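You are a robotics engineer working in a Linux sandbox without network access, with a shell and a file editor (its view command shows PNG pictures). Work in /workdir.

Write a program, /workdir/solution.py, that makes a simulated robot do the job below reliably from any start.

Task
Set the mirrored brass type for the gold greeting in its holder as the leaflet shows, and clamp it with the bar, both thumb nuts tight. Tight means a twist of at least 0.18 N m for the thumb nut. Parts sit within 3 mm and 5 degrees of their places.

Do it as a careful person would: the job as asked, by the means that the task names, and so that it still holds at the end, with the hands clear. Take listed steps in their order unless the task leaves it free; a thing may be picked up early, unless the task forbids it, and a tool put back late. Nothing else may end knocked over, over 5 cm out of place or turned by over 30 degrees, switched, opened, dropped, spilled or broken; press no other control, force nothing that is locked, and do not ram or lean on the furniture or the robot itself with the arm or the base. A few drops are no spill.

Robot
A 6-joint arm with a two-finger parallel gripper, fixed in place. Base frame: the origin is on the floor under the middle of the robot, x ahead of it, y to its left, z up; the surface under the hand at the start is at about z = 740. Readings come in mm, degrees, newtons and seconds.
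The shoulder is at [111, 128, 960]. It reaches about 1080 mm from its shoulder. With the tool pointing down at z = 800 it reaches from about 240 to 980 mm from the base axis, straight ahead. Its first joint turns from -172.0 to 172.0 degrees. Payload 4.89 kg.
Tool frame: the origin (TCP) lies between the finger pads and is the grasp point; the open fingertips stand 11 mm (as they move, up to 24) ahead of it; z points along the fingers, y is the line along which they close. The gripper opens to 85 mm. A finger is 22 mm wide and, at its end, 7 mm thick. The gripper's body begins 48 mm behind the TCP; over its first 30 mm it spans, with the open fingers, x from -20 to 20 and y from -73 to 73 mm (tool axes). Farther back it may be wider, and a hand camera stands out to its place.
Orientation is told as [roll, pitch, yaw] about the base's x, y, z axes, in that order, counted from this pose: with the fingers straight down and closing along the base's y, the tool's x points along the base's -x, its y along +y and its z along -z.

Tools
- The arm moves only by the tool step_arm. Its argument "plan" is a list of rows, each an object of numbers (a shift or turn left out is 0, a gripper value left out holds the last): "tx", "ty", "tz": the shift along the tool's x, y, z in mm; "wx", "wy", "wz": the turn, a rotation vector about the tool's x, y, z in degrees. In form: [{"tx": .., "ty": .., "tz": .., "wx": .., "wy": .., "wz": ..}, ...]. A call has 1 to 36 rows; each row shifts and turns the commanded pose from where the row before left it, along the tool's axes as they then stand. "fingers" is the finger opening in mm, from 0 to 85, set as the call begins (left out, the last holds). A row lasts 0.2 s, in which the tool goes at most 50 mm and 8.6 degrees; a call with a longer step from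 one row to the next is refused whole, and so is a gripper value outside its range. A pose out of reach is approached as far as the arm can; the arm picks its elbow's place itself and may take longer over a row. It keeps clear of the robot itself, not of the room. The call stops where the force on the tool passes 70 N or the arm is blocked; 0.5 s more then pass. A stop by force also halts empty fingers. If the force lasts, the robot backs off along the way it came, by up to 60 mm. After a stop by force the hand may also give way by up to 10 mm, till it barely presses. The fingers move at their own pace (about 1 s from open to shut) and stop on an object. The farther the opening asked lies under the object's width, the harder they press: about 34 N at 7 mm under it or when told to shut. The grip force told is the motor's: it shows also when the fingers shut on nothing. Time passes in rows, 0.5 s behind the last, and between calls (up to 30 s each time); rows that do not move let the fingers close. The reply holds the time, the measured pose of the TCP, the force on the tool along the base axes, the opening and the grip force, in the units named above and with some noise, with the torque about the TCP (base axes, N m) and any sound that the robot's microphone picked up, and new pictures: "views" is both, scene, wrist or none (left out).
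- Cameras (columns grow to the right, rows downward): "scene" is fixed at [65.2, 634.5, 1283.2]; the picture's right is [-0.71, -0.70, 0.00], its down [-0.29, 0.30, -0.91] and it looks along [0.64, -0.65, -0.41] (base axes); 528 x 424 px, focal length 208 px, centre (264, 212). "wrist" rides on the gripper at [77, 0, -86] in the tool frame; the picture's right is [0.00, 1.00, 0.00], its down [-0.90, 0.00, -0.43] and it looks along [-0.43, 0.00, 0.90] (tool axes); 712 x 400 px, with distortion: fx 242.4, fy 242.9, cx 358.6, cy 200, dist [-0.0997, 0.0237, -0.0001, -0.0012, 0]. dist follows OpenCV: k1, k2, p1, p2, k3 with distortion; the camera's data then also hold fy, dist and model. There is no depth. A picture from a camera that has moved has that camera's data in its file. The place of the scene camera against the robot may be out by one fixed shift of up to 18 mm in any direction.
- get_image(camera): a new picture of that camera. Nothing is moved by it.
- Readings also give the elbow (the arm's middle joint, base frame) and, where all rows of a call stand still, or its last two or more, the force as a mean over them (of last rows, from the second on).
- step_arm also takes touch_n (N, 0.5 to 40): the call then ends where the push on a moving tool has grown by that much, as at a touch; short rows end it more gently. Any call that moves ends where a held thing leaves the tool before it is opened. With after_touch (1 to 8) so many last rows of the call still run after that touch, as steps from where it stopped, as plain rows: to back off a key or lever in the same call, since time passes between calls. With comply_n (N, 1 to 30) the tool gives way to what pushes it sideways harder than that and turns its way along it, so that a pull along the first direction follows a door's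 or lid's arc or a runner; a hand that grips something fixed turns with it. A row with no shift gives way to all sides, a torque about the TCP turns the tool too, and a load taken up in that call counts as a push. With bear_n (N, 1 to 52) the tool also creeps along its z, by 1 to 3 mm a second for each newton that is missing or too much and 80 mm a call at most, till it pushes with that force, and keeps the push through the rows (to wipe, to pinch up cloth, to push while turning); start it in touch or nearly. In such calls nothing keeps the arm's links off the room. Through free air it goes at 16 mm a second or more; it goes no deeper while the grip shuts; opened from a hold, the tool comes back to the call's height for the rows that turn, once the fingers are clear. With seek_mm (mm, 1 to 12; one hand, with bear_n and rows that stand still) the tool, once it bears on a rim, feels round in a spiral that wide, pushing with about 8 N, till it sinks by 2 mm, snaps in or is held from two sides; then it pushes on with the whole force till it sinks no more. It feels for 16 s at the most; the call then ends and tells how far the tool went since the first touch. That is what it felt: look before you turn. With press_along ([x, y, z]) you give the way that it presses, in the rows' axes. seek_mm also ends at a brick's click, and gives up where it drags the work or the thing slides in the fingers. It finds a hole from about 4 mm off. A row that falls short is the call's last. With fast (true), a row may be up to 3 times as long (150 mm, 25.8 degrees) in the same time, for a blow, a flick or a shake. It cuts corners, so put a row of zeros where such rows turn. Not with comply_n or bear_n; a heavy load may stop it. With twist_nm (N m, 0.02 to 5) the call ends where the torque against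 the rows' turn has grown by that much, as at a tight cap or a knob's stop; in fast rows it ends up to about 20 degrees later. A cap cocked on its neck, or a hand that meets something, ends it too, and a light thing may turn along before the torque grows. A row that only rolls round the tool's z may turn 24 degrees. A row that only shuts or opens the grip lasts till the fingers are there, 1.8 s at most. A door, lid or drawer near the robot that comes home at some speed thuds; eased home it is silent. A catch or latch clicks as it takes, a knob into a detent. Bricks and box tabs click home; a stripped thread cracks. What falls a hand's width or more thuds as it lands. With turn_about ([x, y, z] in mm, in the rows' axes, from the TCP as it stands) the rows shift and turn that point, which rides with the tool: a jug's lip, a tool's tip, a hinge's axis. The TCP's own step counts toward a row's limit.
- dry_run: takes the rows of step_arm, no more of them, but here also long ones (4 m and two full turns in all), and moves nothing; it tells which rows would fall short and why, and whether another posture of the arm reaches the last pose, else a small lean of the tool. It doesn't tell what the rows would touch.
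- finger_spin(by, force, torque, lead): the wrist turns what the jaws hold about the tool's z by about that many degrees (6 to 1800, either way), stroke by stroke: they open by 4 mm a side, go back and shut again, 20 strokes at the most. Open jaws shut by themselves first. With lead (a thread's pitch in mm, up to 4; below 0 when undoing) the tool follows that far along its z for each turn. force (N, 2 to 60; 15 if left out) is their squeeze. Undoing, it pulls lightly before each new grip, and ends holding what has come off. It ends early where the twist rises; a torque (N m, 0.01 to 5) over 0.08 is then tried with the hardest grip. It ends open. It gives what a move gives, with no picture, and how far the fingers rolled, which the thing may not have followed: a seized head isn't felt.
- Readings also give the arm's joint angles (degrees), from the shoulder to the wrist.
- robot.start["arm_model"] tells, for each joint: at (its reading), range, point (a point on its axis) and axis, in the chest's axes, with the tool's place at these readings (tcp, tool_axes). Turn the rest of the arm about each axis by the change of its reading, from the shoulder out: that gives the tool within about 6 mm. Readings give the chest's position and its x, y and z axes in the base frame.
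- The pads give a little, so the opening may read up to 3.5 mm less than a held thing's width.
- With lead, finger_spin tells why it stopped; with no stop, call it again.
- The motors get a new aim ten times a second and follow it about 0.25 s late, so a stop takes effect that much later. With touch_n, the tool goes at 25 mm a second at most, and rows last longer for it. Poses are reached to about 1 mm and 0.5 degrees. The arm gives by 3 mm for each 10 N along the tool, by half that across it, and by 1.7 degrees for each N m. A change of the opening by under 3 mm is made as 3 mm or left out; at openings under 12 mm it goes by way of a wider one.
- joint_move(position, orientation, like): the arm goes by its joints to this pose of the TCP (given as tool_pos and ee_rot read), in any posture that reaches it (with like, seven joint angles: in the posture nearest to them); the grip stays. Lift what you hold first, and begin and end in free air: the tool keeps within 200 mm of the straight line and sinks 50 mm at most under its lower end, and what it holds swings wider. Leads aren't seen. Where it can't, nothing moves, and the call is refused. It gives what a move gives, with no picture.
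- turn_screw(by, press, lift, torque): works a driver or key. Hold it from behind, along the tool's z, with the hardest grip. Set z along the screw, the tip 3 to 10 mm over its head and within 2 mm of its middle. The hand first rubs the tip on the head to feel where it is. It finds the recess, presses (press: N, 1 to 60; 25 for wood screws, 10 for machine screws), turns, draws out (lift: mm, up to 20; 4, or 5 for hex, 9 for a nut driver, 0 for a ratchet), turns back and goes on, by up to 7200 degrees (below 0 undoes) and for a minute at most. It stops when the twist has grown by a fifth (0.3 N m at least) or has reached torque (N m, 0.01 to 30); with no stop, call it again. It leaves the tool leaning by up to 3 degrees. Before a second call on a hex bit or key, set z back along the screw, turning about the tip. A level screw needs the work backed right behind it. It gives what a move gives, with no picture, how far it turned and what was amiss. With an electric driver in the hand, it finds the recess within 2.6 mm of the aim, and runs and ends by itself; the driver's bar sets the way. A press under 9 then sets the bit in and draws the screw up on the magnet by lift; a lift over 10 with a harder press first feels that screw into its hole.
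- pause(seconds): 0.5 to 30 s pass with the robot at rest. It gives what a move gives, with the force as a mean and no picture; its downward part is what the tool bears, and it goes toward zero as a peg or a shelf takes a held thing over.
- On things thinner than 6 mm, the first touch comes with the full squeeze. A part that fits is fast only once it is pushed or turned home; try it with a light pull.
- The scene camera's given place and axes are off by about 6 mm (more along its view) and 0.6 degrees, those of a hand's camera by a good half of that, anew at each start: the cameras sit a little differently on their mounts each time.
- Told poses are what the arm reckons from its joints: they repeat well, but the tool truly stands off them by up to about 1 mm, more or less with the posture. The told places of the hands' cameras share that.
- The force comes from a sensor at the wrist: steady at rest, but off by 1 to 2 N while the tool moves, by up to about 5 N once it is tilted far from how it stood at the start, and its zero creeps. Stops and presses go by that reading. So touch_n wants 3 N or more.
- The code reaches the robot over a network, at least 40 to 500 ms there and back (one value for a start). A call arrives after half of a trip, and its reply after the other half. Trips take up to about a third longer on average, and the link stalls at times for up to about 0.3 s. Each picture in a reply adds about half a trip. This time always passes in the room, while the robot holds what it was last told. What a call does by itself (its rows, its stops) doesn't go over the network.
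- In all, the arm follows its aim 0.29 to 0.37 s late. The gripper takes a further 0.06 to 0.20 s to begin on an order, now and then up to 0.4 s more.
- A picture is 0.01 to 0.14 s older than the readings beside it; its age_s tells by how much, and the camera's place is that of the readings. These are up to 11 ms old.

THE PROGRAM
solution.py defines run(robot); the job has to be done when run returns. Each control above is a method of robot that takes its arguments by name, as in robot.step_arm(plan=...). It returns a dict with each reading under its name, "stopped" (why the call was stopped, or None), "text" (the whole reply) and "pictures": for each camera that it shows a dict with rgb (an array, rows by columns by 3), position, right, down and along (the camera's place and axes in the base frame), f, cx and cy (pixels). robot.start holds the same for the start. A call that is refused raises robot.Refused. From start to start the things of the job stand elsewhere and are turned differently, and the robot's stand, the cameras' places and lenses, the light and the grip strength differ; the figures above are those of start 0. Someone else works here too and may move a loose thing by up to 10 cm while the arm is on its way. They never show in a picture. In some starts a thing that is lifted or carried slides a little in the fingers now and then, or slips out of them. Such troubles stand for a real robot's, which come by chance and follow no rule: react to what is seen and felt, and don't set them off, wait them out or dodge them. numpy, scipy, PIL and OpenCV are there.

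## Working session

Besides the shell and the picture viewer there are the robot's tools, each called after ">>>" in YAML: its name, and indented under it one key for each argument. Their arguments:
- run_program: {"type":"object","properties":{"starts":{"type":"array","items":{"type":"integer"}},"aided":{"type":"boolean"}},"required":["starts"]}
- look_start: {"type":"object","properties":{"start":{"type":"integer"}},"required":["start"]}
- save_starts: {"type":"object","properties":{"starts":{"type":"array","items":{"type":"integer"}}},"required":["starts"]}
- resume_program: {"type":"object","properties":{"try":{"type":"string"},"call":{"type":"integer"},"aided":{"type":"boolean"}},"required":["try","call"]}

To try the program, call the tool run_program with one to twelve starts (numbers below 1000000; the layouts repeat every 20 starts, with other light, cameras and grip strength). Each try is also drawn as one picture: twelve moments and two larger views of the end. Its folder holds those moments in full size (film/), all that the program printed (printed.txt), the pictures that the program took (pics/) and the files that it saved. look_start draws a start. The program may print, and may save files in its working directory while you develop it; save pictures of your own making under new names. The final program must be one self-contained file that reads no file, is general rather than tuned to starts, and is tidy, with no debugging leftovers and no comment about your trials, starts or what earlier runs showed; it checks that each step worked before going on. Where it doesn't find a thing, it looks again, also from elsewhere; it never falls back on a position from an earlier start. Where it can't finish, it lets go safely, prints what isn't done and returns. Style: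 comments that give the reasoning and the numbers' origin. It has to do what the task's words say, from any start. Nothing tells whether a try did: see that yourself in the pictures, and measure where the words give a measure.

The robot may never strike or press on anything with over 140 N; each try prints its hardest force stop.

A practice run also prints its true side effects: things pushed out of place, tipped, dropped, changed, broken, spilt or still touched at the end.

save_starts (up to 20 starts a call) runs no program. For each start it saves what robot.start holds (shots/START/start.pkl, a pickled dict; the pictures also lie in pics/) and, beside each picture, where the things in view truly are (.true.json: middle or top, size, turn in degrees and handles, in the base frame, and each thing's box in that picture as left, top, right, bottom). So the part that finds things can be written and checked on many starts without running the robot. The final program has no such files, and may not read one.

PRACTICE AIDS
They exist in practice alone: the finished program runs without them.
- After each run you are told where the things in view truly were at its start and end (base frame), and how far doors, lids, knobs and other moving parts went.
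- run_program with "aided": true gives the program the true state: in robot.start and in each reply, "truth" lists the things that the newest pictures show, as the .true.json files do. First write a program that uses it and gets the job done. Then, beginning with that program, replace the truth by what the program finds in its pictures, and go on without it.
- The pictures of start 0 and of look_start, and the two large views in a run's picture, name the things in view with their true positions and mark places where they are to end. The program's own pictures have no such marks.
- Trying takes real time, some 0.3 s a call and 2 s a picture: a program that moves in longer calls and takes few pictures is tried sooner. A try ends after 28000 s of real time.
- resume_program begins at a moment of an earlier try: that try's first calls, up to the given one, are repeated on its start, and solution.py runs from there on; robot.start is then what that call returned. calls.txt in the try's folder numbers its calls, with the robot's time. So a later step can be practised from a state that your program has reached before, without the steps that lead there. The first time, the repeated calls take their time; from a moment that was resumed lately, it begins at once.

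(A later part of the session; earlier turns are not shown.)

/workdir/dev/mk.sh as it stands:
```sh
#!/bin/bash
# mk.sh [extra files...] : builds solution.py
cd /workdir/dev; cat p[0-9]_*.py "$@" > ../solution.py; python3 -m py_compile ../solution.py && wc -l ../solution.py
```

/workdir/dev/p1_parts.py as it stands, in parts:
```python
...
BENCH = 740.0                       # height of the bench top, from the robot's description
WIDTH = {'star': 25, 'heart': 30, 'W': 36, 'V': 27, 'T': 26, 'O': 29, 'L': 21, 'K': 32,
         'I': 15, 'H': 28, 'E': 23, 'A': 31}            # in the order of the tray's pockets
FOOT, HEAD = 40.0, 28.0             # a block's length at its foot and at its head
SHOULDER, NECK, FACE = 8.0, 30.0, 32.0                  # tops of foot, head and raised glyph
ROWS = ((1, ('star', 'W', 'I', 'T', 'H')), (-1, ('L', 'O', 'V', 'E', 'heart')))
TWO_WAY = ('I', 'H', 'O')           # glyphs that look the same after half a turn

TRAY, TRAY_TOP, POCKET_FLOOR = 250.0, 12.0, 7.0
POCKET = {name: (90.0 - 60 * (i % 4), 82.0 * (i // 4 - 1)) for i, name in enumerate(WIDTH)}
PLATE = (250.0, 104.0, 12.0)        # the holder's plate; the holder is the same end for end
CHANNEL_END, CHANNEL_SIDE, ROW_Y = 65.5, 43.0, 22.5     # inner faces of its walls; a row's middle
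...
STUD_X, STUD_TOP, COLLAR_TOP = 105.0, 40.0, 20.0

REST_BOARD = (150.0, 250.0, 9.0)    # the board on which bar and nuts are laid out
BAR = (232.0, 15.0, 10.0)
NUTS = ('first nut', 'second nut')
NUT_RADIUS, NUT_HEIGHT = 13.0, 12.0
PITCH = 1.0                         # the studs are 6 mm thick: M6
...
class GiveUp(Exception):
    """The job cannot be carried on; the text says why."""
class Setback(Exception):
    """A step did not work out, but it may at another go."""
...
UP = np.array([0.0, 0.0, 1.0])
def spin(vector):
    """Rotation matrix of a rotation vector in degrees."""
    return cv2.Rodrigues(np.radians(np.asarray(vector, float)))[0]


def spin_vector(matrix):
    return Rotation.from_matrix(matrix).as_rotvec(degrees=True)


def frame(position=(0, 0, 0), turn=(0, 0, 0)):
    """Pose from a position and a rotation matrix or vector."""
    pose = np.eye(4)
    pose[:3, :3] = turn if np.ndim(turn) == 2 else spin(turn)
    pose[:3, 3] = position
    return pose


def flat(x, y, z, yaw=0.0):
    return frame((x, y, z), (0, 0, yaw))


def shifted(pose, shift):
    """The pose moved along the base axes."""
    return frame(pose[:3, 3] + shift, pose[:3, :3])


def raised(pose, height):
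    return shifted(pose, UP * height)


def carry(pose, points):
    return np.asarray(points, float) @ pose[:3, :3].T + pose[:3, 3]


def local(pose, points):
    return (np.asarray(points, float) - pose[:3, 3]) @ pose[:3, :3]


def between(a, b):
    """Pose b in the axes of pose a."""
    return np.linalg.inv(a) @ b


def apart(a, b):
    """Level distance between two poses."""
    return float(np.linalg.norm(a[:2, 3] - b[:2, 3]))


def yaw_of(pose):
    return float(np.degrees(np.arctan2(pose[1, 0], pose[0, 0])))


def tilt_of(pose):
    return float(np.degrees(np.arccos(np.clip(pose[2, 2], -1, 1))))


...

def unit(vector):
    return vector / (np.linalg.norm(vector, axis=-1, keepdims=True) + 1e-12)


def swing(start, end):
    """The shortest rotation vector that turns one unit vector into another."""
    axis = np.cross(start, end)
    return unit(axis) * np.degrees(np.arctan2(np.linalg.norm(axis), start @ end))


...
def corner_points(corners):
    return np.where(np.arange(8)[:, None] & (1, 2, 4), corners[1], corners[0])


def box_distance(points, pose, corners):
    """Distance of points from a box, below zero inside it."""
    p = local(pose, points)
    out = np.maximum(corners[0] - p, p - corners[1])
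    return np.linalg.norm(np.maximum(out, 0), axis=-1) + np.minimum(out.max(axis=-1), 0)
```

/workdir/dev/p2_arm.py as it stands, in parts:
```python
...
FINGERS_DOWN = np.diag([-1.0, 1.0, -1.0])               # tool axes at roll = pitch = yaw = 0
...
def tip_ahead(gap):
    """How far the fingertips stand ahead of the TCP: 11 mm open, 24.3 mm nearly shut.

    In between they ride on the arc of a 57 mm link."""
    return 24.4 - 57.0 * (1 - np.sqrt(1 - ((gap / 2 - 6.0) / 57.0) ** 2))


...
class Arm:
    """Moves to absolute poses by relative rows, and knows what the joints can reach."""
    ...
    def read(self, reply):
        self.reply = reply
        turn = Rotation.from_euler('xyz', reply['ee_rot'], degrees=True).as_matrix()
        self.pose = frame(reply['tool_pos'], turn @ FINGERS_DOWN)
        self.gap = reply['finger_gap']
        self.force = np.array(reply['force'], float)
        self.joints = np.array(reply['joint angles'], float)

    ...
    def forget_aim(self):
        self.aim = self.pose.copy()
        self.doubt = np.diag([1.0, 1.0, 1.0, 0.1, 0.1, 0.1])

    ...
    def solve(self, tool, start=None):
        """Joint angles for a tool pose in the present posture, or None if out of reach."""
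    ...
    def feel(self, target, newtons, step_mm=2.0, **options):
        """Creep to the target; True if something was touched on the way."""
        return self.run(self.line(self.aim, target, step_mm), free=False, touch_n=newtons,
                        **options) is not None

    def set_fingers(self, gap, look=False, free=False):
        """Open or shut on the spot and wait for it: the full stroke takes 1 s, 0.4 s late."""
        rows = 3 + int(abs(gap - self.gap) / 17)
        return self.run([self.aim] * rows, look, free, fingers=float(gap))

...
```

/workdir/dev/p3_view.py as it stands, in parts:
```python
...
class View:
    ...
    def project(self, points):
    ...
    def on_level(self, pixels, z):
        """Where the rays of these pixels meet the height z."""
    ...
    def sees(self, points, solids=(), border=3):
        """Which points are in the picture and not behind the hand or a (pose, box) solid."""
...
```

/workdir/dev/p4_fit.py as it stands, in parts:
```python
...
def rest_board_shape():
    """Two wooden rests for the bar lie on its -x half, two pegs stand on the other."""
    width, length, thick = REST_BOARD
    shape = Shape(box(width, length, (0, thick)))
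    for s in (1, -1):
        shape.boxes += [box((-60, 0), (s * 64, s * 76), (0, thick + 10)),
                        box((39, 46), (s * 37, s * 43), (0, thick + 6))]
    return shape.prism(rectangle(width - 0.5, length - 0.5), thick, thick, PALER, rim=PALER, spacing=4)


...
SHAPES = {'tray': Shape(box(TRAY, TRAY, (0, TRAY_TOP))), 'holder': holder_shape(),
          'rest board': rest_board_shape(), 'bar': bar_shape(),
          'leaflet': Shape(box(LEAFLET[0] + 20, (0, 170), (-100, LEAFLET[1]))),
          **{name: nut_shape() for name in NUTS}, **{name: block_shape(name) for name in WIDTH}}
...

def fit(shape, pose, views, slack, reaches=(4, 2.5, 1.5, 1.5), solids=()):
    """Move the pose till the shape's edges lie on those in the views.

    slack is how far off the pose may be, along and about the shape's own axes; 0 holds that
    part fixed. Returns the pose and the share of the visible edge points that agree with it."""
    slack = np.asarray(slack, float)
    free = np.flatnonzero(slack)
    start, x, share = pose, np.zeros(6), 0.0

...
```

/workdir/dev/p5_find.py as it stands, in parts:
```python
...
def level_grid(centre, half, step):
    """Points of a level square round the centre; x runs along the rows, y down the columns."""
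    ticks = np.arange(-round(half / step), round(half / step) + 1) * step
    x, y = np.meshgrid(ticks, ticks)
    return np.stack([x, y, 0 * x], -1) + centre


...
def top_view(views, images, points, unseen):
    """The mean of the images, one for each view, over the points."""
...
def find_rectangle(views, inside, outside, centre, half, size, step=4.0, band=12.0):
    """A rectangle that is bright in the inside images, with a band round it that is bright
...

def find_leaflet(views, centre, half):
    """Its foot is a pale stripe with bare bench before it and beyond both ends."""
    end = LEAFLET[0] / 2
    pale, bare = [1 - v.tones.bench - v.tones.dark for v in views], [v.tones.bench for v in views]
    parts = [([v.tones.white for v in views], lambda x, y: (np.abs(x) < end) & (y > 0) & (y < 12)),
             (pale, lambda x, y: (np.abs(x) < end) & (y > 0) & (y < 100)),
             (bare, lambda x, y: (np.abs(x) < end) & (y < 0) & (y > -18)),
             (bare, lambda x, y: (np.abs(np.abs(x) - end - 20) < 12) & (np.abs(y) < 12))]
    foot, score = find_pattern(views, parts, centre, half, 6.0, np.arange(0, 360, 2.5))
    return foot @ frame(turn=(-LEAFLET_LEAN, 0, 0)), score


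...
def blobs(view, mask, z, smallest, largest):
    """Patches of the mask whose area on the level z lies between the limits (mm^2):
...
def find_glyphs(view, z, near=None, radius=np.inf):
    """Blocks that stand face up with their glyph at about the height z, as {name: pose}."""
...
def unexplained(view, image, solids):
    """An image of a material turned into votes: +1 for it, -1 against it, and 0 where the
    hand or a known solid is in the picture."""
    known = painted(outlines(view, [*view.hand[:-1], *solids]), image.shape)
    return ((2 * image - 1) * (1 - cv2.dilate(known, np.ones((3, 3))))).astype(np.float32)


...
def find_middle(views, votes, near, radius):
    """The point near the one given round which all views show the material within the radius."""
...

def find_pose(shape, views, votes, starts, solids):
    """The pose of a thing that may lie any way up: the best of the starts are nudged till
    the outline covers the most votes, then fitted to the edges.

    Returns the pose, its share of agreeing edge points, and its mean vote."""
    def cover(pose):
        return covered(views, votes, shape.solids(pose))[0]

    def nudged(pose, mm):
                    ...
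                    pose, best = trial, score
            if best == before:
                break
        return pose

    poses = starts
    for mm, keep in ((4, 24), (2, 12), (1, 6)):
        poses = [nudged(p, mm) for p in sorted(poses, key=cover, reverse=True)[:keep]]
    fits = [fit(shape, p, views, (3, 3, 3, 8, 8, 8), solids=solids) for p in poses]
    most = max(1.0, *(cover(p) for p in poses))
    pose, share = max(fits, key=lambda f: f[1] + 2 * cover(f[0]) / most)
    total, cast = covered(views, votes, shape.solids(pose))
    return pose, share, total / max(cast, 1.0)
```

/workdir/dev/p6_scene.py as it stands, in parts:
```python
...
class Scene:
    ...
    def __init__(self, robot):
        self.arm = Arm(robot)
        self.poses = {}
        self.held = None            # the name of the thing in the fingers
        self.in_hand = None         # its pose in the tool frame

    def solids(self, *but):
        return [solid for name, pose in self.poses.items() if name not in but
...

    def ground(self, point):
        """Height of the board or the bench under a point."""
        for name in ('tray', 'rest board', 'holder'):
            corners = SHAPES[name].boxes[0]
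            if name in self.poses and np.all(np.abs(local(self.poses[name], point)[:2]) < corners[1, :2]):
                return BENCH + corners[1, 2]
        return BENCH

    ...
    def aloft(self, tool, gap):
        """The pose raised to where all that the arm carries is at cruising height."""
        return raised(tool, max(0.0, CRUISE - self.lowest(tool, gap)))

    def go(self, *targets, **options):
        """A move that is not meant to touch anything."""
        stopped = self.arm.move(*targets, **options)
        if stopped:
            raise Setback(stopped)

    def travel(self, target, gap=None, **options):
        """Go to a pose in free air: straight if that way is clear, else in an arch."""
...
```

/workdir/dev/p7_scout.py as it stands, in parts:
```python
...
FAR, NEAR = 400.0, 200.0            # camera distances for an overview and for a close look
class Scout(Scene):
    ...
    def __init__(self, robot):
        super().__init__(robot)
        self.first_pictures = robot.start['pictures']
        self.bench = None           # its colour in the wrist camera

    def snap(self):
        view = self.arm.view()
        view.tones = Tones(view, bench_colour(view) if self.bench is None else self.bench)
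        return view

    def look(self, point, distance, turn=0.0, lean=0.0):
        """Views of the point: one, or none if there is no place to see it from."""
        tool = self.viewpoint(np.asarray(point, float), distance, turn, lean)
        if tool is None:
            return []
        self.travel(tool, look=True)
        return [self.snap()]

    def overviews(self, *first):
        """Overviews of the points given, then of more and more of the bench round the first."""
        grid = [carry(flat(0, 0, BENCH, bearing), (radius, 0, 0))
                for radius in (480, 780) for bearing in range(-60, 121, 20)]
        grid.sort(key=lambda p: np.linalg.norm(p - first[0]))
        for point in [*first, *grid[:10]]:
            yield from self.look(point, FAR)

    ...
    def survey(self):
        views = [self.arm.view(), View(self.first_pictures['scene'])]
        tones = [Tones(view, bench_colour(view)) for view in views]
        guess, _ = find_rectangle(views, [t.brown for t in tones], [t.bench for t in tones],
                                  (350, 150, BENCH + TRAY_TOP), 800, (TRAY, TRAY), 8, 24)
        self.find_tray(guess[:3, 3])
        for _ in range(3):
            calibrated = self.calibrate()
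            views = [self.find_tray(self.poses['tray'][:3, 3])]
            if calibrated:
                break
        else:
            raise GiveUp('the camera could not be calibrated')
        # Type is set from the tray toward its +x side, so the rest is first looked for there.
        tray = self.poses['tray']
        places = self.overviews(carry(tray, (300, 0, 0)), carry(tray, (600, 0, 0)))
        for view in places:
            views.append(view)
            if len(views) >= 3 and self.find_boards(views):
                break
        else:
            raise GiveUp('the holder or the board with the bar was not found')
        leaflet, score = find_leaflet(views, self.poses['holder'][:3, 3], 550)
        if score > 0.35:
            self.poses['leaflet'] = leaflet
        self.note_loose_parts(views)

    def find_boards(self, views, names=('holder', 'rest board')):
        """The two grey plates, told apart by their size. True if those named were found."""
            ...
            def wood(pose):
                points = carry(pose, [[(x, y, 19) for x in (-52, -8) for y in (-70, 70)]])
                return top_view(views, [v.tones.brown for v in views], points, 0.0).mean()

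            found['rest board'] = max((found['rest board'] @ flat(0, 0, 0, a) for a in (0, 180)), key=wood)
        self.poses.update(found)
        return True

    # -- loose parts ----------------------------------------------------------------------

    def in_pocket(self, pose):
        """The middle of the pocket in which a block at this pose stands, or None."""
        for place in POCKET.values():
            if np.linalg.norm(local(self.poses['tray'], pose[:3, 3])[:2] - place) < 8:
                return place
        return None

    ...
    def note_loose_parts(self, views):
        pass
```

View /tmp/m.png

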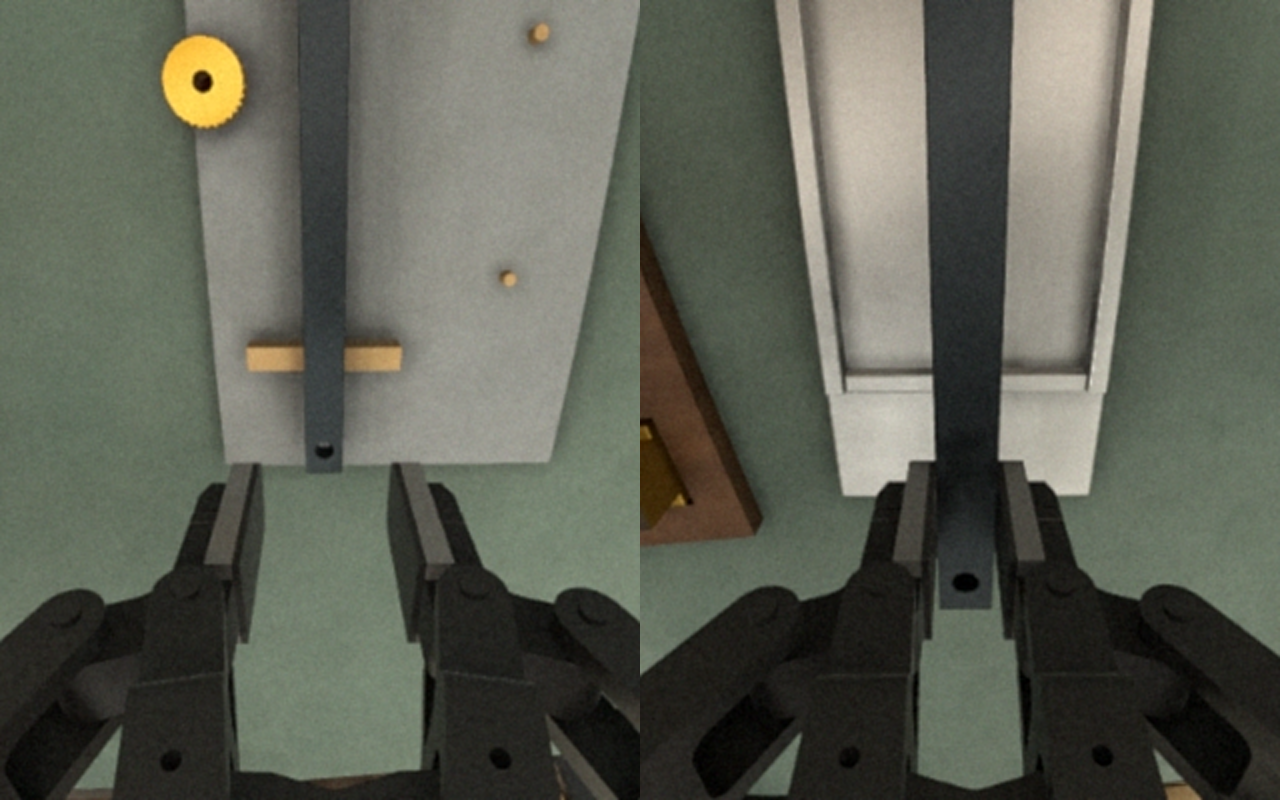

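```bash
cd /workdir/dev; python3 - <<'E'
s=open('p5_find.py').read()
s=s.replace("""    fits = [fit(shape, p, views, (3, 3, 3, 8, 8, 8), solids=solids) for p in poses]
""","""    # The outline is the same after half a turn; only a glyph tells the two apart.
    fits = [fit(shape, p @ flat(0, 0, 0, half), views, (3, 3, 3, 8, 8, 8), solids=solids)
            for p in poses for half in (0, 180)]
""")
s=s.replace('''def find_pose(''','''def all_ways_up(tilts, yaws):
    """Turns spread evenly over the directions of a thing's z axis, at each of the yaws."""
    return [spin((0, 0, bearing)) @ spin((tilt, 0, 0)) @ spin((0, 0, yaw)) for tilt in tilts for yaw in yaws
            for bearing in np.linspace(0, 360, max(1, round(12 * np.sin(np.radians(tilt)))), endpoint=False)]


def find_pose(''')
open('p5_find.py','w').write(s)

s=open('p7_scout.py').read()
s=s[:s.index("    # -- loose parts ---")]
s=s.replace("""        self.bench = None           # its colour in the wrist camera
""","""        self.bench = None           # its colour in the wrist camera
        self.survey_views = []
        self.last_seen = {}         # where things were that have gone missing
""")
s=s.replace("""        self.note_loose_parts(views)
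""","""        self.survey_views = views
        for view in views[1:]:
            self.note_blocks(view, find_glyphs(view, BENCH + FACE))
        # All are found before any is touched, so that the hand knows what to keep clear of.
        for name in ('bar', *NUTS, *ROWS[0][1], *ROWS[1][1]):
            if name not in self.poses:
                self.last_seen[name] = self.poses['tray' if name in WIDTH else 'rest board'][:3, 3]
                self.search(name, views)
""")
s+='''    def follow_holder(self, view):
        """Bring the holder's pose up to date from a close view, and with it all that is set in it.
        False if it had to be searched for, which takes the hand elsewhere."""
        before = self.poses['holder']
        solids = self.solids('holder') + self.held_solids()
        pose, share = fit(SHAPES['holder'], before, [view], (5, 5, 1.5, 0, 0, 2), WIDE, solids)
        pose = flat(*pose[:2, 3], BENCH, yaw_of(pose))
        if share < 0.5:
            views = []
            for view in self.overviews(before[:3, 3]):
                views.append(view)
                if self.find_boards(views, ['holder']):
                    break
            else:
                raise GiveUp('the holder was not found again')
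            pose = nearest_turn(self.poses['holder'], before, 2)
        self.poses['holder'] = pose
        for name in self.done:
            self.poses[name] = pose @ between(before, self.poses[name])
        return share >= 0.5

    # -- loose parts ----------------------------------------------------------------------

    def in_pocket(self, pose):
        """The middle of the pocket in which a block at this pose stands, or None."""
        for place in POCKET.values():
            if np.linalg.norm(local(self.poses['tray'], pose[:3, 3])[:2] - place) < 8:
                return place
        return None

    def stood(self, pose, view):
        """A block's pose as one view gives it, set down along the line of sight."""
        pixel = view.project(carry(pose, UP * FACE))
        z = BENCH + POCKET_FLOOR
        for _ in range(2):
            pose = flat(*view.on_level(pixel, z + FACE)[:2], z, yaw_of(pose))
            z = BENCH + POCKET_FLOOR if self.in_pocket(pose) else self.ground(pose[:3, 3])
        return flat(*view.on_level(pixel, z + FACE)[:2], z, yaw_of(pose))

    def as_before(self, name, pose, ways):
        """Of the turns at which a block looks alike, the one that it had, or has in the tray."""
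        return nearest_turn(pose, self.poses.get(name, self.poses['tray']), ways)

    def note_blocks(self, view, glyphs, *but):
        """Take note of the blocks that are new, or are clearly not where they were."""
        for name in glyphs.keys() - {self.held, *self.done, *but}:
            pose = self.as_before(name, self.stood(glyphs[name], view), ALIKE.get(name, 1))
            if name not in self.poses or apart(pose, self.poses[name]) > 8:
                self.poses[name] = pose

    def confirm(self, name, view):
        """Refine a thing's pose in a close view; False if it is not there."""
        pose = self.poses[name]
        slack = (4, 4, 0, 0, 0, 4) if tilt_of(pose) < 0.1 else (2, 2, 2, 2, 2, 2)
        # The star looks the same at each fifth of a turn, so its block has to tell which it is.
        turns = (0, 72, -72, 144, -144) if name == 'star' else (0,)
        pose, share = max((fit(SHAPES[name], pose @ flat(0, 0, 0, turn), [view], slack, WIDE, self.solids(name))
                           for turn in turns), key=lambda result: result[1])
        if share > 0.55:
            self.poses[name] = pose
        return share > 0.55

    def lose(self, name):
        self.last_seen[name] = self.poses.pop(name)[:3, 3]

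    def votes(self, name, view):
        """Where the view shows the thing's material, leaving out the known things made of the like."""
        others = [solid for other in (*WIDTH, *NUTS, 'bar') if other in self.poses
                  for solid in SHAPES[other].solids(self.poses[other])]
        rests = SHAPES['rest board'].solids(self.poses['rest board'])[1:]
        if name == 'bar':
            return unexplained(view, view.tones.dark, [s for s in others if s[1][1, 2] == NECK])
        return unexplained(view, view.tones.brass, others + rests)

    def likely_spots(self, name, view):
        """Places in an overview where the thing may be, the likeliest first."""
        near = self.last_seen[name]
        if name == 'bar':
            pose, score = find_bar([view], near, 350)
            return [pose[:3, 3]] * (score > 0.3)
        glyphs = find_glyphs(view, BENCH + POCKET_FLOOR + FACE)
        self.note_blocks(view, glyphs, name)
        mask = cv2.morphologyEx(np.uint8(self.votes(name, view) > 0), cv2.MORPH_OPEN, np.ones((3, 3)))
        # The leaflet has brass type printed on it.
        leaflet = SHAPES['leaflet'].solids(self.poses['leaflet']) if 'leaflet' in self.poses else []
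        spots = [spot for spot, _ in blobs(view, mask, BENCH + 18, 200, 3500 if name in WIDTH else 1600)
                 if np.linalg.norm(spot - near) < 400 and view.sees(spot[None], leaflet)[0]]
        spots.sort(key=lambda spot: np.linalg.norm(spot - near))
        return [carry(self.stood(glyphs[name], view), UP * 16)] + spots if name in glyphs else spots

    def examine(self, name, spot):
        """Look at a spot from three sides. True if the thing is there, whichever way up."""
        shape = SHAPES[name]
        views = [view for turn in (-100, 0, 100) for view in self.look(spot, NEAR + shape.radius, turn)]
        if len(views) < 2:
            return False
        votes = [self.votes(name, view) for view in views]
        if name == 'bar':
            level = find_bar(views, spot, 80)[0]
            starts = [level @ frame((0, 0, z), (roll, 0, 0)) @ frame(turn=spin((-roll, 0, 0)) @ spin((0, pitch, 0)) @ spin((roll, 0, 0)))
                      for z in range(-18, 31, 6) for pitch in range(-12, 13, 4) for roll in (0, 90)]
        else:
            middle = find_middle(views, votes, spot, shape.radius / 2)
            turns = all_ways_up(range(0, 181, 30), range(0, 180, 20)) if name in WIDTH else all_ways_up(range(0, 91, 15), [0])
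            starts = [frame(middle, turn) for turn in turns]
        pose, share, vote = find_pose(shape, views, votes, [s @ frame(-shape.middle) for s in starts], self.solids())
        # The dark face round a glyph votes against its block, so only a block may vote so low.
        if share < 0.5 or vote < (0.2 if name in WIDTH else 0.6):
            return False
        if name not in WIDTH and tilt_of(pose) > 90:
            pose = pose @ frame(2 * shape.middle, (180, 0, 0))          # the same either way up
        if name in TWO_WAY:
            pose = self.as_before(name, pose, 2)
        # What lies level within the 1.5 mm to which its far edge is seen, lies level.
        if np.radians(tilt_of(pose)) * shape.radius < 1.5:
            heights = BENCH + np.array([0, POCKET_FLOOR, REST_BOARD[2], TRAY_TOP, REST_TOP])
            z = min(heights, key=lambda h: abs(h - pose[2, 3]))
            level = flat(*pose[:2, 3], z if abs(z - pose[2, 3]) < 1.2 else pose[2, 3], yaw_of(pose))
            pose = fit(shape, level, views, (2, 2, 0, 0, 0, 2), solids=self.solids())[0]
        self.poses[name] = pose
        return True

    def search(self, name, views=()):
        """Find a thing: in the views at hand, then in overviews round where it was last."""
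        tried = []
        for view in itertools.chain(views[::-1], self.overviews(self.last_seen[name], self.poses['holder'][:3, 3])):
            for spot in self.likely_spots(name, view)[:3]:
                if sum(np.linalg.norm(spot - other) < 25 for other in tried) < 2 and len(tried) < 14:
                    tried.append(spot)
                    if self.examine(name, spot):
                        return
        raise GiveUp(f'the {name} was not found')

    def free_spot(self):
        """A point amid bare bench, in easy reach and not far from the holder."""
        step, holder = 10.0, self.poses['holder'][:3, 3]
        points = level_grid(holder, 500, step)
        bare = top_view(self.survey_views, [v.tones.bench for v in self.survey_views], points, 0.0)
        room = step * cv2.distanceTransform(np.uint8(cv2.medianBlur(bare, 3) > 0.5), cv2.DIST_L2, 5)
        for solid in self.solids():
            room = np.minimum(room, box_distance(points, *solid))
        awkward = np.maximum(np.abs(np.hypot(points[..., 0], points[..., 1]) - 620) - 130, 0)
        score = np.minimum(room, 150) - 0.1 * np.linalg.norm(points - holder, axis=-1) - awkward
        return points.reshape(-1, 3)[score.argmax()]


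'''
open('p7_scout.py','w').write(s)

s=open('p1_parts.py').read()
s=s.replace("""TWO_WAY = ('I', 'H', 'O')           # glyphs that look the same after half a turn
""","""TWO_WAY = ('I', 'H', 'O')           # blocks that look the same after half a turn
ALIKE = {'star': 5, **dict.fromkeys(TWO_WAY, 2)}        # in how many turns a glyph looks the same
""")
s=s.replace("""REST_BOARD = (150.0, 250.0, 9.0)    # the board on which bar and nuts are laid out
""","""REST_BOARD = (150.0, 250.0, 9.0)    # the board on which bar and nuts are laid out
REST_TOP = 19.0                     # the height of the bar's two rests on it
""")
s=s.replace('''def unit(vector):''','''def nearest_turn(pose, other, ways):
    """The pose turned about its z, by a whole share of a turn, to lie most like the other."""
    step = 360 / ways
    return pose @ flat(0, 0, 0, step * round(yaw_of(between(pose, other)) / step))


def unit(vector):''')
open('p1_parts.py','w').write(s)

s=open('p4_fit.py').read()
s=s.replace("(0, thick + 10))","(0, REST_TOP))")
s=s.replace('''def fit(shape, pose, views, slack, reaches=(4, 2.5, 1.5, 1.5), solids=()):''','''WIDE = (7, 4, 2.5, 1.5, 1.5)        # reaches for a pose that may be some 4 mm off


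def fit(shape, pose, views, slack, reaches=(4, 2.5, 1.5, 1.5), solids=()):''')
open('p4_fit.py','w').write(s)

s=open('p5_find.py').read()
s=s.replace('''def find_leaflet(''','''def find_bar(views, near, half):
    """The middle of the bar, taken to lie level at the height of its rests."""
    dark = [view.tones.dark for view in views]
    centre = (near[0], near[1], BENCH + REST_TOP + BAR[2] / 2)
    return find_rectangle(views, dark, [1 - d for d in dark], centre, half, BAR[:2], 3, 9)


def find_leaflet(''')
open('p5_find.py','w').write(s)

s=open('p6_scene.py').read()
s=s.replace("""        self.in_hand = None         # its pose in the tool frame
""","""        self.in_hand = None         # its pose in the tool frame
        self.done = []              # the things that are in their places on the holder
""")
s=s.replace('''    def ground(self''','''    def held_solids(self):
        return SHAPES[self.held].solids(self.arm.pose @ self.in_hand) if self.held else []

    def ground(self''')
open('p6_scene.py','w').write(s)
s=open('p7_scout.py').read()
s=s.replace("""            starts = [level @ frame((0, 0, z), (roll, 0, 0)) @ frame(turn=spin((-roll, 0, 0)) @ spin((0, pitch, 0)) @ spin((roll, 0, 0)))
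""","""            starts = [level @ frame((0, 0, z), spin((0, pitch, 0)) @ spin((roll, 0, 0)))
""")
open('p7_scout.py','w').write(s)
E
cat > p8_hands.py <<'E'
# ---------------------------------------------------------------------------------------
# Picking things up and putting them down
# ---------------------------------------------------------------------------------------
class Grip:
    """A way to hold a thing: the tool's pose in the thing's axes, and the width gripped.

    The fingers close along the y of the axes given, point along their -z pitched by so many
    degrees, and end that far past the centre."""

    def __init__(self, centre, axes, pitch, past, width):
        turn = spin(axes) @ spin((0, pitch, 0)) @ FINGERS_DOWN
        self.pose = frame(centre, turn) @ frame((0, 0, past - tip_ahead(width)))
        self.width = width


def setting_grips(name):
    """Grips from above with which the thing can be set in its place, the best first."""
    if name in WIDTH:
        # The fingertips stay 5 mm over the holder's walls, and the 22 mm wide fingers keep
        # 2.5 mm back from the side that will lie against the block before.
        x = min(0.0, WIDTH[name] / 2 - 13.5)
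        return [Grip((x, 0, 14), (0, 0, yaw), 0, 0, HEAD) for yaw in (180, 0)]
    if name in NUTS:
        return [Grip((0, 0, 3), (0, 0, yaw), 0, 0, 2 * NUT_RADIUS) for yaw in range(0, 360, 15)]
    # Between the type there is no room for fingers, so the bar is held between type and stud.
    # The camera is best on the side from which it sees the most of the bar.
    return [Grip((side * 80, 0, 1.5), (0, 0, yaw + 90 - 90 * side), 0, 0, BAR[1])
            for yaw in (0, 180) for side in (1, -1)]


def shifting_grips(name):
    """Grips from all round, for moving a thing that cannot be taken by a setting grip."""
    if name in WIDTH:
        faces = [((0, 0, 22), (0, 0, yaw), HEAD) for yaw in (0, 180)]
        faces += [((0, 0, 17), (0, 0, yaw), WIDTH[name]) for yaw in (90, -90)]
        faces += [((0, 0, FACE / 2), (roll, 0, 0), FACE) for roll in (90, -90)]
    elif name in NUTS:
        faces = [((0, 0, 7), (0, 0, yaw), 2 * NUT_RADIUS) for yaw in range(0, 360, 20)]
    else:
        faces = [((x, 0, BAR[2] / 2), (0, 0, yaw), BAR[1]) for x in (0, 30, -30) for yaw in (0, 180)]
    return [Grip(centre, axes, pitch, past, width) for centre, axes, width in faces
            for pitch in range(0, 360, 10) for past in (4, 0, -3)]


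def lean_of(tool):
    return 180.0 - tilt_of(tool)


def backed(tool, distance):
    return tool @ frame((0, 0, -distance))


class Handler(Scout):
    """Takes things wherever and however they lie."""

    HOVER = 50.0                    # how far back from a grip the last picture is taken
    MAX_LEAN = 62.0                 # beyond that the hand's body nears the bench

    def __init__(self, robot):
        super().__init__(robot)
        self.grip = None

    def opening(self, name, grip):
        """The widest opening with which the grip can be reached, or None if there is no room."""
        tool = self.poses[name] @ grip.pose
        if lean_of(tool) > self.MAX_LEAN or self.room(tool, grip.width + 4) < 0.8:
            return None
        for gap in grip.width + np.array([16, 11, 7]):
            way = [tool, backed(tool, 12), backed(tool, 25), self.aloft(backed(tool, self.HOVER), gap),
                   raised(tool, 60)]
            if all(self.room(pose, gap) > 0.8 for pose in way[:-1]) and self.arm.solve(way[-1]) is not None:
                return gap
        return None

    def resting_tool(self, name, in_hand, width, spot, ups):
        """The tool's pose for resting the thing on the spot with one of these directions up."""
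        outward = unit(spot * (1, 1, 0))
        for up in ups:
            pose = frame(turn=swing(np.array(up, float), UP))
            low = min(carry(pose, corner_points(b))[:, 2].min() for b in SHAPES[name].boxes)
            pose = shifted(pose, -carry(pose, SHAPES[name].middle) * (1, 1, 0) - UP * low)
            tools = [flat(*spot, yaw) @ pose @ np.linalg.inv(in_hand) for yaw in range(0, 360, 30)]
            if lean_of(tools[0]) > self.MAX_LEAN:
                continue
            # Best with the fingers pointing away from the robot, or the camera on its side.
            for tool in sorted(tools, key=lambda t: outward @ (t[:3, 0] - 4 * t[:3, 2]))[:8]:
                if all(self.room(t, width + 12, name) > 1 for t in (tool, backed(tool, 40), raised(tool, 60))):
                    return tool
        return None

    def ways_up(self, name):
        """The directions in a thing that may be up when it is put down: the wanted, then others."""
        if name in WIDTH:
            return [(0, 0, 1)], [(1, 0, 0), (-1, 0, 0), (0, 1, 0), (0, -1, 0)]
        return [(0, 0, 1), (1e-6, 0, -1)], []

    def choose_grip(self, name):
        """A grip, the opening for it, and whether the thing can be set in place with it."""
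        pose = self.poses[name]
        grips = setting_grips(name)
        if name in NUTS:
            grips.sort(key=lambda g: unit(pose[:3, 3]) @ (pose @ g.pose)[:3, 0])
        elif name == 'bar':
            grips.sort(key=lambda g: np.linalg.norm(carry(pose, g.pose[:3, 3])) + 200 * (g.pose[0, 0] * g.pose[0, 3] > 0))
        for grip in grips:
            if gap := self.opening(name, grip):
                return grip, gap, True
        spot = self.free_spot()
        for ups in self.ways_up(name):
            def strain(grip):
                """Much lean at either end, fingers that end short, or a hand that has to roll."""
                tool = pose @ grip.pose
                later = min(np.degrees(np.arccos(np.clip(-grip.pose[:3, 2] @ up, -1, 1))) for up in ups)
                short = np.linalg.norm(grip.pose[:3, 3] - SHAPES[name].middle)
                return max(lean_of(tool), later) + 4 * short + 60 * abs(tool[2, 1]) if later < self.MAX_LEAN else np.inf

            for grip in sorted(shifting_grips(name), key=strain) if ups else ():
                if strain(grip) < np.inf and (gap := self.opening(name, grip)):
                    if self.resting_tool(name, np.linalg.inv(grip.pose), grip.width, spot, ups) is not None:
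                        return grip, gap, False
        self.lose(name)
        raise Setback(f'there is no room to grip the {name}')

    def holding(self):
        """The pads give up to 3.5 mm; empty, the fingers shut right up."""
        return self.held is not None and -4.5 < self.arm.gap - self.grip.width < 3

    def check_hold(self):
        if not self.holding():
            raise Setback(f'the {self.held} is not in the fingers')

    def pick(self, name):
        """Lift the thing. True if it is held by a setting grip."""
        if name not in self.poses:
            self.search(name)
        for _ in range(3):
            grip, gap, for_setting = self.choose_grip(name)
            before = self.poses[name]
            hover = backed(before @ grip.pose, self.HOVER)
            self.travel(self.aloft(hover, gap), gap, look=True)
            view = self.snap()
            if name in WIDTH:
                self.note_blocks(view, find_glyphs(view, BENCH + POCKET_FLOOR + FACE), name)
            if not self.confirm(name, view):
                self.lose(name)
                raise Setback(f'the {name} is not where it was')
            tool = self.poses[name] @ grip.pose
            change = between(before @ grip.pose, tool)
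            if np.linalg.norm(change[:3, 3]) < 8 and abs(yaw_of(change)) < 10 and (gap := self.opening(name, grip)):
                break
        else:
            raise Setback(f'the {name} does not stay put')
        self.go(backed(tool, 35), backed(tool, 22), fingers=float(gap))
        # A touch more than 2 mm short of the grip is something in the way.
        if self.arm.feel(tool, 6, 4) and np.linalg.norm(self.arm.pose[:3, 3] - tool[:3, 3]) > 2:
            self.lose(name)
            self.go(backed(tool, 35))
            raise Setback(f'the fingers met something on the way to the {name}')
        self.arm.set_fingers(0)
        self.held, self.grip, self.in_hand = name, grip, between(self.arm.pose, self.poses.pop(name))
        # The pads draw the thing to the middle between them.
        self.in_hand[1, 3] = np.linalg.inv(grip.pose)[1, 3]
        self.check_hold()
        self.go(raised(self.arm.aim, 12), step_mm=6)
        self.go(self.aloft(self.arm.aim, grip.width), step_mm=15)
        self.check_hold()
        return for_setting

    def let_go(self, more, back):
        """Open by so much more than the grip, and draw back out of the way."""
        self.check_hold()
        name, self.held = self.held, None
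        self.poses[name] = self.arm.pose @ self.in_hand
        self.arm.set_fingers(self.grip.width + more)
        self.go(backed(self.arm.aim, back), step_mm=15, look=True)

    def put_down(self):
        """Rest what is held on bare bench, upright if the grip allows."""
        name, width = self.held, self.grip.width
        wanted, others = self.ways_up(name)
        tool = self.resting_tool(name, self.in_hand, width, self.free_spot(), wanted + others)
        if tool is None:
            raise GiveUp(f'there is no place to put the {name} down')
        self.travel(self.aloft(tool, width), step_mm=20)
        self.go(raised(tool, 20), step_mm=15)
        self.arm.feel(raised(tool, -8), 5, 3)
        self.let_go(12, 40)
        self.lose(name)

    def take(self, name):
        """End with the thing held by a setting grip, shifting it first where need be."""
        for _ in range(4):
            if self.held == name or self.pick(name):
                return
            self.put_down()
        raise Setback(f'the {name} could not be stood upright')

    def recover(self):
        """After a setback: rise clear, and note if the thing in the fingers has gone."""
        arm = self.arm
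        arm.run([arm.aim] * 2, free=False)
        if self.held and not self.holding():
            self.last_seen[self.held] = carry(arm.pose, self.in_hand[:3, 3])
            self.held = None
            # Fingers that shut on the wrong thing, or at a slant, must not lift it.
            if arm.gap > 3:
                arm.set_fingers(min(arm.gap + 10, 85))
        self.go(self.aloft(raised(arm.aim, 10), arm.gap), step_mm=15)


E
cat > p9_job.py <<'E'
# ---------------------------------------------------------------------------------------
# The job
# ---------------------------------------------------------------------------------------
def block_places():
    """Each block's pose on the holder. The rows are 130 mm long in channels of 131."""
    places = {}
    for side, names in ROWS:
        edge = CHANNEL_END
        for name in names:
            places[name] = flat(edge - WIDTH[name] / 2, side * ROW_Y, PLATE[2])
            edge -= WIDTH[name]
    return places


PLACES = {**block_places(), 'bar': flat(0, 0, COLLAR_TOP),
          **{name: flat(side * STUD_X, 0, COLLAR_TOP + BAR[2]) for name, side in zip(NUTS, (1, -1))}}
TWIST = 0.26                        # N m: well over the 0.18 asked, and gentle for an M6 thread


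class Job(Handler):
    """The leaflet's steps. Each ends with a check, and raises Setback if that fails."""

    def on_holder(self):
        """The pose of the held thing in the holder's axes."""
        return between(self.poses['holder'], self.arm.pose @ self.in_hand)

    def above(self, place):
        """How far the held thing is above its place."""
        return self.on_holder()[2, 3] - place[2, 3]

    def tool_for(self, place):
        return self.poses['holder'] @ place @ np.linalg.inv(self.in_hand)

    def hover(self, place, height, slack):
        """Bring the held thing over its place, and measure it and the holder in one picture,
        so that the camera's own errors cancel. Returns the tool's pose for the place.

        slack is how far the thing may have slid in the fingers; what has slid farther, or so
        that the fingers would not go into the holder, is put down to be taken anew."""
        name = self.held
        for _ in range(3):
            self.travel(raised(self.tool_for(place), height), step_mm=20, look=True)
            self.check_hold()
            view = self.snap()
            pose, share = fit(SHAPES[name], self.arm.pose @ self.in_hand, [view], slack, WIDE)
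            if share > 0.55:
                self.in_hand = between(self.arm.pose, pose)
            slid = self.grip.pose @ self.in_hand
            if not self.follow_holder(view):
                continue
            tool = self.tool_for(place)
            if share <= 0.55 or tilt_of(slid) > 8 or self.room(tool, self.grip.width + 4) < 0.3:
                self.put_down()
                raise Setback(f'the {name} sat askew in the fingers')
            if apart(tool, self.arm.pose) < 12:
                return tool
        raise Setback('the holder does not stay put')

    def lower(self, tool, place, within):
        """Feel the held thing down into its place. Where it stays on a rim, rub it round there."""
        arm = self.arm
        arm.feel(raised(tool, -3), 6, 1.5)
        self.check_hold()
        if self.above(place) > within:
            arm.run([arm.aim] * 6, free=False, bear_n=10, seek_mm=2.5)
            arm.forget_aim()
            self.check_hold()
        if self.above(place) > within:
            raise Setback(f'the {self.held} stops {self.above(place):.0f} mm above its place')

    def inspect(self, name, place, view):
        """Check in a picture from above that a thing just let go sits in its place."""
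        self.follow_holder(view)
        wanted = self.poses['holder'] @ place
        pose, share = fit(SHAPES[name], wanted, [view], (2, 1, 2, 3, 3, 2), WIDE, self.solids(name))
        miss = between(wanted, pose)
        if share < 0.5 or np.linalg.norm(miss[:3, 3]) > 2.8 or tilt_of(miss) > 4.5:
            self.lose(name)
            raise Setback(f'the {name} does not sit in its place')
        self.poses[name] = wanted
        self.done.append(name)

    def set_block(self, name, attempt):
        arm, place = self.arm, PLACES[name]
        self.take(name)
        tool = self.hover(place, 48, (3, 2, 3, 1, 6, 3))
        along = self.poses['holder'][:3, 0]
        # It comes down 2 mm off the block before it and is then pushed up to that, with 4 N
        # or a little more: the arm gives 1 mm to that, and the holder stays put.
        aside, pressed = shifted(tool, -2 * along), shifted(tool, 2.5 * along)
        push = 4.0 + attempt
        self.go(raised(aside, 36))
        if arm.feel(raised(aside, 11.5), 6, 4) and self.above(place) > 14:
            raise Setback(f'the {name} met something above its place')
        if name in (ROWS[0][1][-1], ROWS[1][1][-1]):
            # The last of a row has 1 mm to spare, so it is pushed up while over the end wall.
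            arm.feel(raised(pressed, 11.5), push, 0.7)
            self.lower(raised(arm.aim, -11.5), place, 2.5)
        else:
            self.lower(aside, place, 2.5)
            self.go(raised(arm.aim, 3), free=False)
            arm.feel(raised(pressed, arm.aim[2, 3] - tool[2, 3]), push, 0.7)
            arm.feel(raised(arm.aim, -4), 4, 1.0)
        self.let_go(7, 48)
        self.inspect(name, place, self.snap())

    def fit_bar(self, name, attempt):
        self.take(name)
        # Either way round will do; the hand turns the less.
        place = nearest_turn(PLACES[name], self.on_holder(), 2)
        # One view cannot tell a shift along the bar from a sag, so only the shift is left free.
        tool = self.hover(place, 45, (1, 1, 0, 0, 0, 1))
        self.go(raised(tool, 29))
        self.lower(tool, place, 2.0)
        self.let_go(10, 70)
        self.inspect(name, place, self.snap())

    def screw_nut(self, name, attempt):
        arm, place = self.arm, PLACES[name]
        self.take(name)
        # The hand turns through a right angle in each stroke: it starts where that has most room.
        stud = self.poses['holder'] @ place
        outward = unit(stud[:3, 3] * (1, 1, 0))

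        def ease(yaw):
            tools = [self.tool_for(place @ flat(0, 0, 20, yaw + more)) for more in (0, -90, -45, 45, 90)]
            return min(15, *(self.room(tool, 40) for tool in tools)) - 3 * outward @ tools[0][:3, 0]

        place = place @ flat(0, 0, 0, max(range(0, 360, 20), key=ease))
        tool = self.hover(place, 35, (3, 3, 2, 3, 3, 0))
        self.go(raised(tool, 15))
        # The nut goes 4.5 mm onto the stud before the thread begins.
        self.lower(raised(tool, 4), place, 7.5)
        for _ in range(5):
            # Never more turns than there is thread left, and one to spare.
            turns = min(5.0, max(self.above(place), 0) / PITCH + 1)
            arm.read(arm.robot.finger_spin(by=360 * turns, lead=PITCH, torque=TWIST, force=20))
            arm.forget_aim()
            if arm.reply['stopped'] or self.above(place) < -1.5:
                break
        tight = 'torque asked for' in (arm.reply['stopped'] or '') and self.above(place) < 2
        self.poses[name], self.held = self.poses['holder'] @ place, None
        self.go(raised(arm.aim, 55), step_mm=15, look=True)
        if not tight:
            self.lose(name)
            raise Setback(f'the {name} did not come tight')
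        self.inspect(name, place, self.snap())

    def persist(self, step, *arguments):
        """Go at a step till it works out, six times at the most."""
        for attempt in range(6):
            try:
                if attempt:
                    self.recover()
                return step(*arguments, attempt)
            except Setback as setback:
                print(f'Setback: {setback}')
        raise GiveUp('the same step failed six times')

    def carry_out(self):
        self.persist(lambda attempt: self.survey())
        for name in PLACES:
            self.persist(self.set_block if name in WIDTH else self.fit_bar if name == 'bar' else self.screw_nut, name)

    def stand_clear(self, attempt):
        if self.held:
            self.put_down()
        self.go(raised(self.arm.aim, max(0.0, BENCH + 220 - self.arm.aim[2, 3])))


def run(robot):
    job = Job(robot)
    try:
        job.carry_out()
    except (GiveUp, robot.Refused) as reason:
        print(f'Cannot go on: {reason}')
    try:
        job.persist(job.stand_clear)
    except (GiveUp, robot.Refused) as reason:
        print(f'The hand could not be brought clear: {reason}')
    left = [name for name in PLACES if name not in job.done]
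    print(f'Not in place: {", ".join(left)}' if left else 'The type is set and clamped, both nuts tight.')
E
cat > dbg.py <<'E'


# ---- DEV ONLY ----
import pickle as _pk, time as _tm, sys as _sy, traceback as _tb
np.set_printoptions(precision=1, suppress=True, linewidth=200)
class _Rec:
    def __init__(s, robot):
        s.r = robot; s.start = robot.start; s.Refused = robot.Refused; s.log = [('start', {}, s._lite(robot.start))]
    def _lite(s, r):
        r = dict(r)
        if r.get('pictures'):
            r['pictures'] = {k: dict(p, rgb=cv2.imencode('.png', np.asarray(p['rgb']))[1]) for k, p in r['pictures'].items()}
        return r
    def __getattr__(s, n):
        f = getattr(s.r, n)
        def g(**k):
            r = f(**k); s.log.append((n, k, s._lite(r)))
            if r.get('stopped') and 'as much as was asked' not in r['stopped'] or n == 'finger_spin': D('   STOP', n, r['stopped'], r.get('fingers rolled', ''))
            if r.get('sound') or r.get('sounds'): D('   SOUND', r.get('sound') or r.get('sounds'))
            return r
        return g
_run = run
_lines = []
def D(*a):
    _lines.append(f'[{len(_R.log)-1 if "_R" in globals() else 0}] ' + ' '.join(f'{x:.2f}' if isinstance(x, float) else str(x) for x in a))
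def _p6(p): return np.r_[p[:3, 3], spin_vector(p[:3, :3])]
_fit = fit
def fit(shape, pose, views, slack, *a, **k):
    r = _fit(shape, pose, views, slack, *a, **k); who = _sy._getframe(1).f_code.co_name
    if who not in ('find_glyphs', 'find_pose', '<listcomp>'):
        D('   fit', who, [n for n in SHAPES if SHAPES[n] is shape], _p6(between(pose, r[0])), r[1])
    return r
_fp = find_pose
def find_pose(*a):
    r = _fp(*a); D('   find_pose', r[0][:3, 3], 'tilt', tilt_of(r[0]), 'yaw', yaw_of(r[0]), 'share', r[1], 'vote', r[2]); return r
def _wrap(cls, n):
    f = getattr(cls, n)
    def g(s, *a, **k):
        if n not in ('choose_grip', 'free_spot'): D(n, *[x for x in a if isinstance(x, (str, int)) or np.shape(x) == (3,) and isinstance(x, np.ndarray)], 't', float(s.arm.reply['t']))
        r = f(s, *a, **k)
        if n == 'choose_grip': D('  grip', _p6(r[0].pose)[:3], 'lean', lean_of(s.poses[a[0]] @ r[0].pose), r[1], r[2], 'at', s.poses[a[0]][:3, 3])
        if n == 'free_spot': D('  spot', r)
        return r
    setattr(cls, n, g)
for _n in ('set_block', 'fit_bar', 'screw_nut', 'search', 'examine', 'put_down', 'recover', 'choose_grip', 'free_spot'): _wrap(Job, _n)
_ji = Job.__init__
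def _init(s, r):
    global _J; _J = s; _ji(s, r)
Job.__init__ = _init
_ar = Arm.run
def _arun(s, poses, look=False, free=True, **o):
    r = _ar(s, poses, look, free, **o)
    if ('touch_n' in o or 'bear_n' in o) and _J.held:
        p = _J.on_holder(); n = _J.held
        D('   seek' if 'bear_n' in o else '   feel', bool(r), p[:3, 3] - PLACES[n][:3, 3], 'yaw', yaw_of(p), 'F', s.force @ _J.poses['holder'][:3, :3], 'M', np.round(np.array(s.reply['moment']) @ _J.poses['holder'][:3, :3] * 10, 1), 'gap', float(s.gap))
    return r
Arm.run = _arun
_pr = print
def print(*a): D('!!', *a); _pr(f'[{len(_R.log)-1}]', *a)
def run(robot):
    global _R
    _R = _Rec(robot)
    try: _run(_R)
    except Exception: _pr(_tb.format_exc()[-900:]); D(_tb.format_exc())
    finally:
        _pk.dump(_R.log, open('rec.pkl', 'wb')); open('log.txt', 'w').write('\n'.join(_lines) + '\n')
E
./mk.sh dbg.py; python3 -c "
from lib import *
for n in ['W','bar','first nut']:
    for g in setting_grips(n)[:4]: print(n,g.pose[:3,3],g.pose[:3,0],g.pose[:3,2])
print(np.linalg.norm(swing(np.array((1e-6,0,-1.)),UP)))
"
```

```text
1761 ../solution.py
W [ 0.    0.   37.84] [ 1. -0.  0.] [ 0.  0. -1.]
W [ 0.    0.   37.84] [-1.  0.  0.] [ 0.  0. -1.]
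bar [80.    0.   25.88] [-1.  0.  0.] [ 0.  0. -1.]
bar [-80.     0.    25.88] [ 1. -0.  0.] [ 0.  0. -1.]
bar [80.    0.   25.88] [ 1. -0.  0.] [ 0.  0. -1.]
bar [-80.     0.    25.88] [-1.  0.  0.] [ 0.  0. -1.]
first nut [ 0.    0.   26.97] [-1.  0.  0.] [ 0.  0. -1.]
first nut [ 0.    0.   26.97] [-0.97 -0.26  0.  ] [ 0.  0. -1.]
first nut [ 0.    0.   26.97] [-0.87 -0.5   0.  ] [ 0.  0. -1.]
first nut [ 0.    0.   26.97] [-0.71 -0.71  0.  ] [ 0.  0. -1.]
179.9997627044578
```

>>> run_program:
  starts: [2]

```text
start 2: the program ran to its end; ended at 223 s after 51 calls; force stops 0; side effects: none; picture: runs/019_start2/film.png
truly, at the start (base frame, mm): type holder middle [682.0, 309.0, 760.0], turned 75.0 degrees; brass star block middle [485.0, 430.0, 763.0], turned -45.0 degrees; letter w block middle [401.0, 516.0, 763.0], turned -45.0 degrees; letter i block middle [601.0, 546.0, 763.0], turned -45.0 degrees; letter t block middle [543.0, 488.0, 763.0], turned -45.0 degrees; letter h block middle [559.0, 589.0, 763.0], turned -45.0 degrees; letter l block middle [459.0, 573.0, 763.0], turned -45.0 degrees; letter o block middle [501.0, 531.0, 763.0], turned -45.0 degrees; letter v block middle [358.0, 558.0, 763.0], turned -45.0 degrees; letter e block middle [517.0, 631.0, 763.0], turned -45.0 degrees; brass heart block middle [443.0, 473.0, 763.0], turned -45.0 degrees; clamp bar middle [866.0, 209.0, 764.0], turned 45.0 degrees; thumb nut middle [883.0, 94.0, 755.0], turned 102.0 degrees; thumb nut middle [907.0, 310.0, 755.0], turned -42.0 degrees; type board middle [480.0, 552.0, 746.0], turned -45.0 degrees; letter k block middle [416.0, 616.0, 763.0], turned -45.0 degrees
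truly, at the end (base frame, mm): type holder middle [682.0, 309.0, 760.0], turned 75.0 degrees; brass star block middle [485.0, 430.0, 763.0], turned -45.0 degrees; letter w block middle [401.0, 516.0, 763.0], turned -45.0 degrees; letter i block middle [601.0, 546.0, 763.0], turned -45.0 degrees; letter t block middle [543.0, 488.0, 763.0], turned -45.0 degrees; letter h block middle [559.0, 589.0, 763.0], turned -45.0 degrees; letter l block middle [459.0, 573.0, 763.0], turned -45.0 degrees; letter o block middle [501.0, 531.0, 763.0], turned -45.0 degrees; letter v block middle [358.0, 558.0, 763.0], turned -45.0 degrees; letter e block middle [517.0, 631.0, 763.0], turned -45.0 degrees; brass heart block middle [443.0, 473.0, 763.0], turned -45.0 degrees; clamp bar middle [866.0, 209.0, 764.0], turned 45.0 degrees; thumb nut middle [883.0, 94.0, 755.0], turned 102.0 degrees; thumb nut middle [907.0, 310.0, 755.0], turned -42.0 degrees
[18] Setback: there is no room to grip the star
[50] Cannot go on: the star was not found
[51] Not in place: star, W, I, T, H, L, O, V, E, heart, bar, first nut, second nut
```

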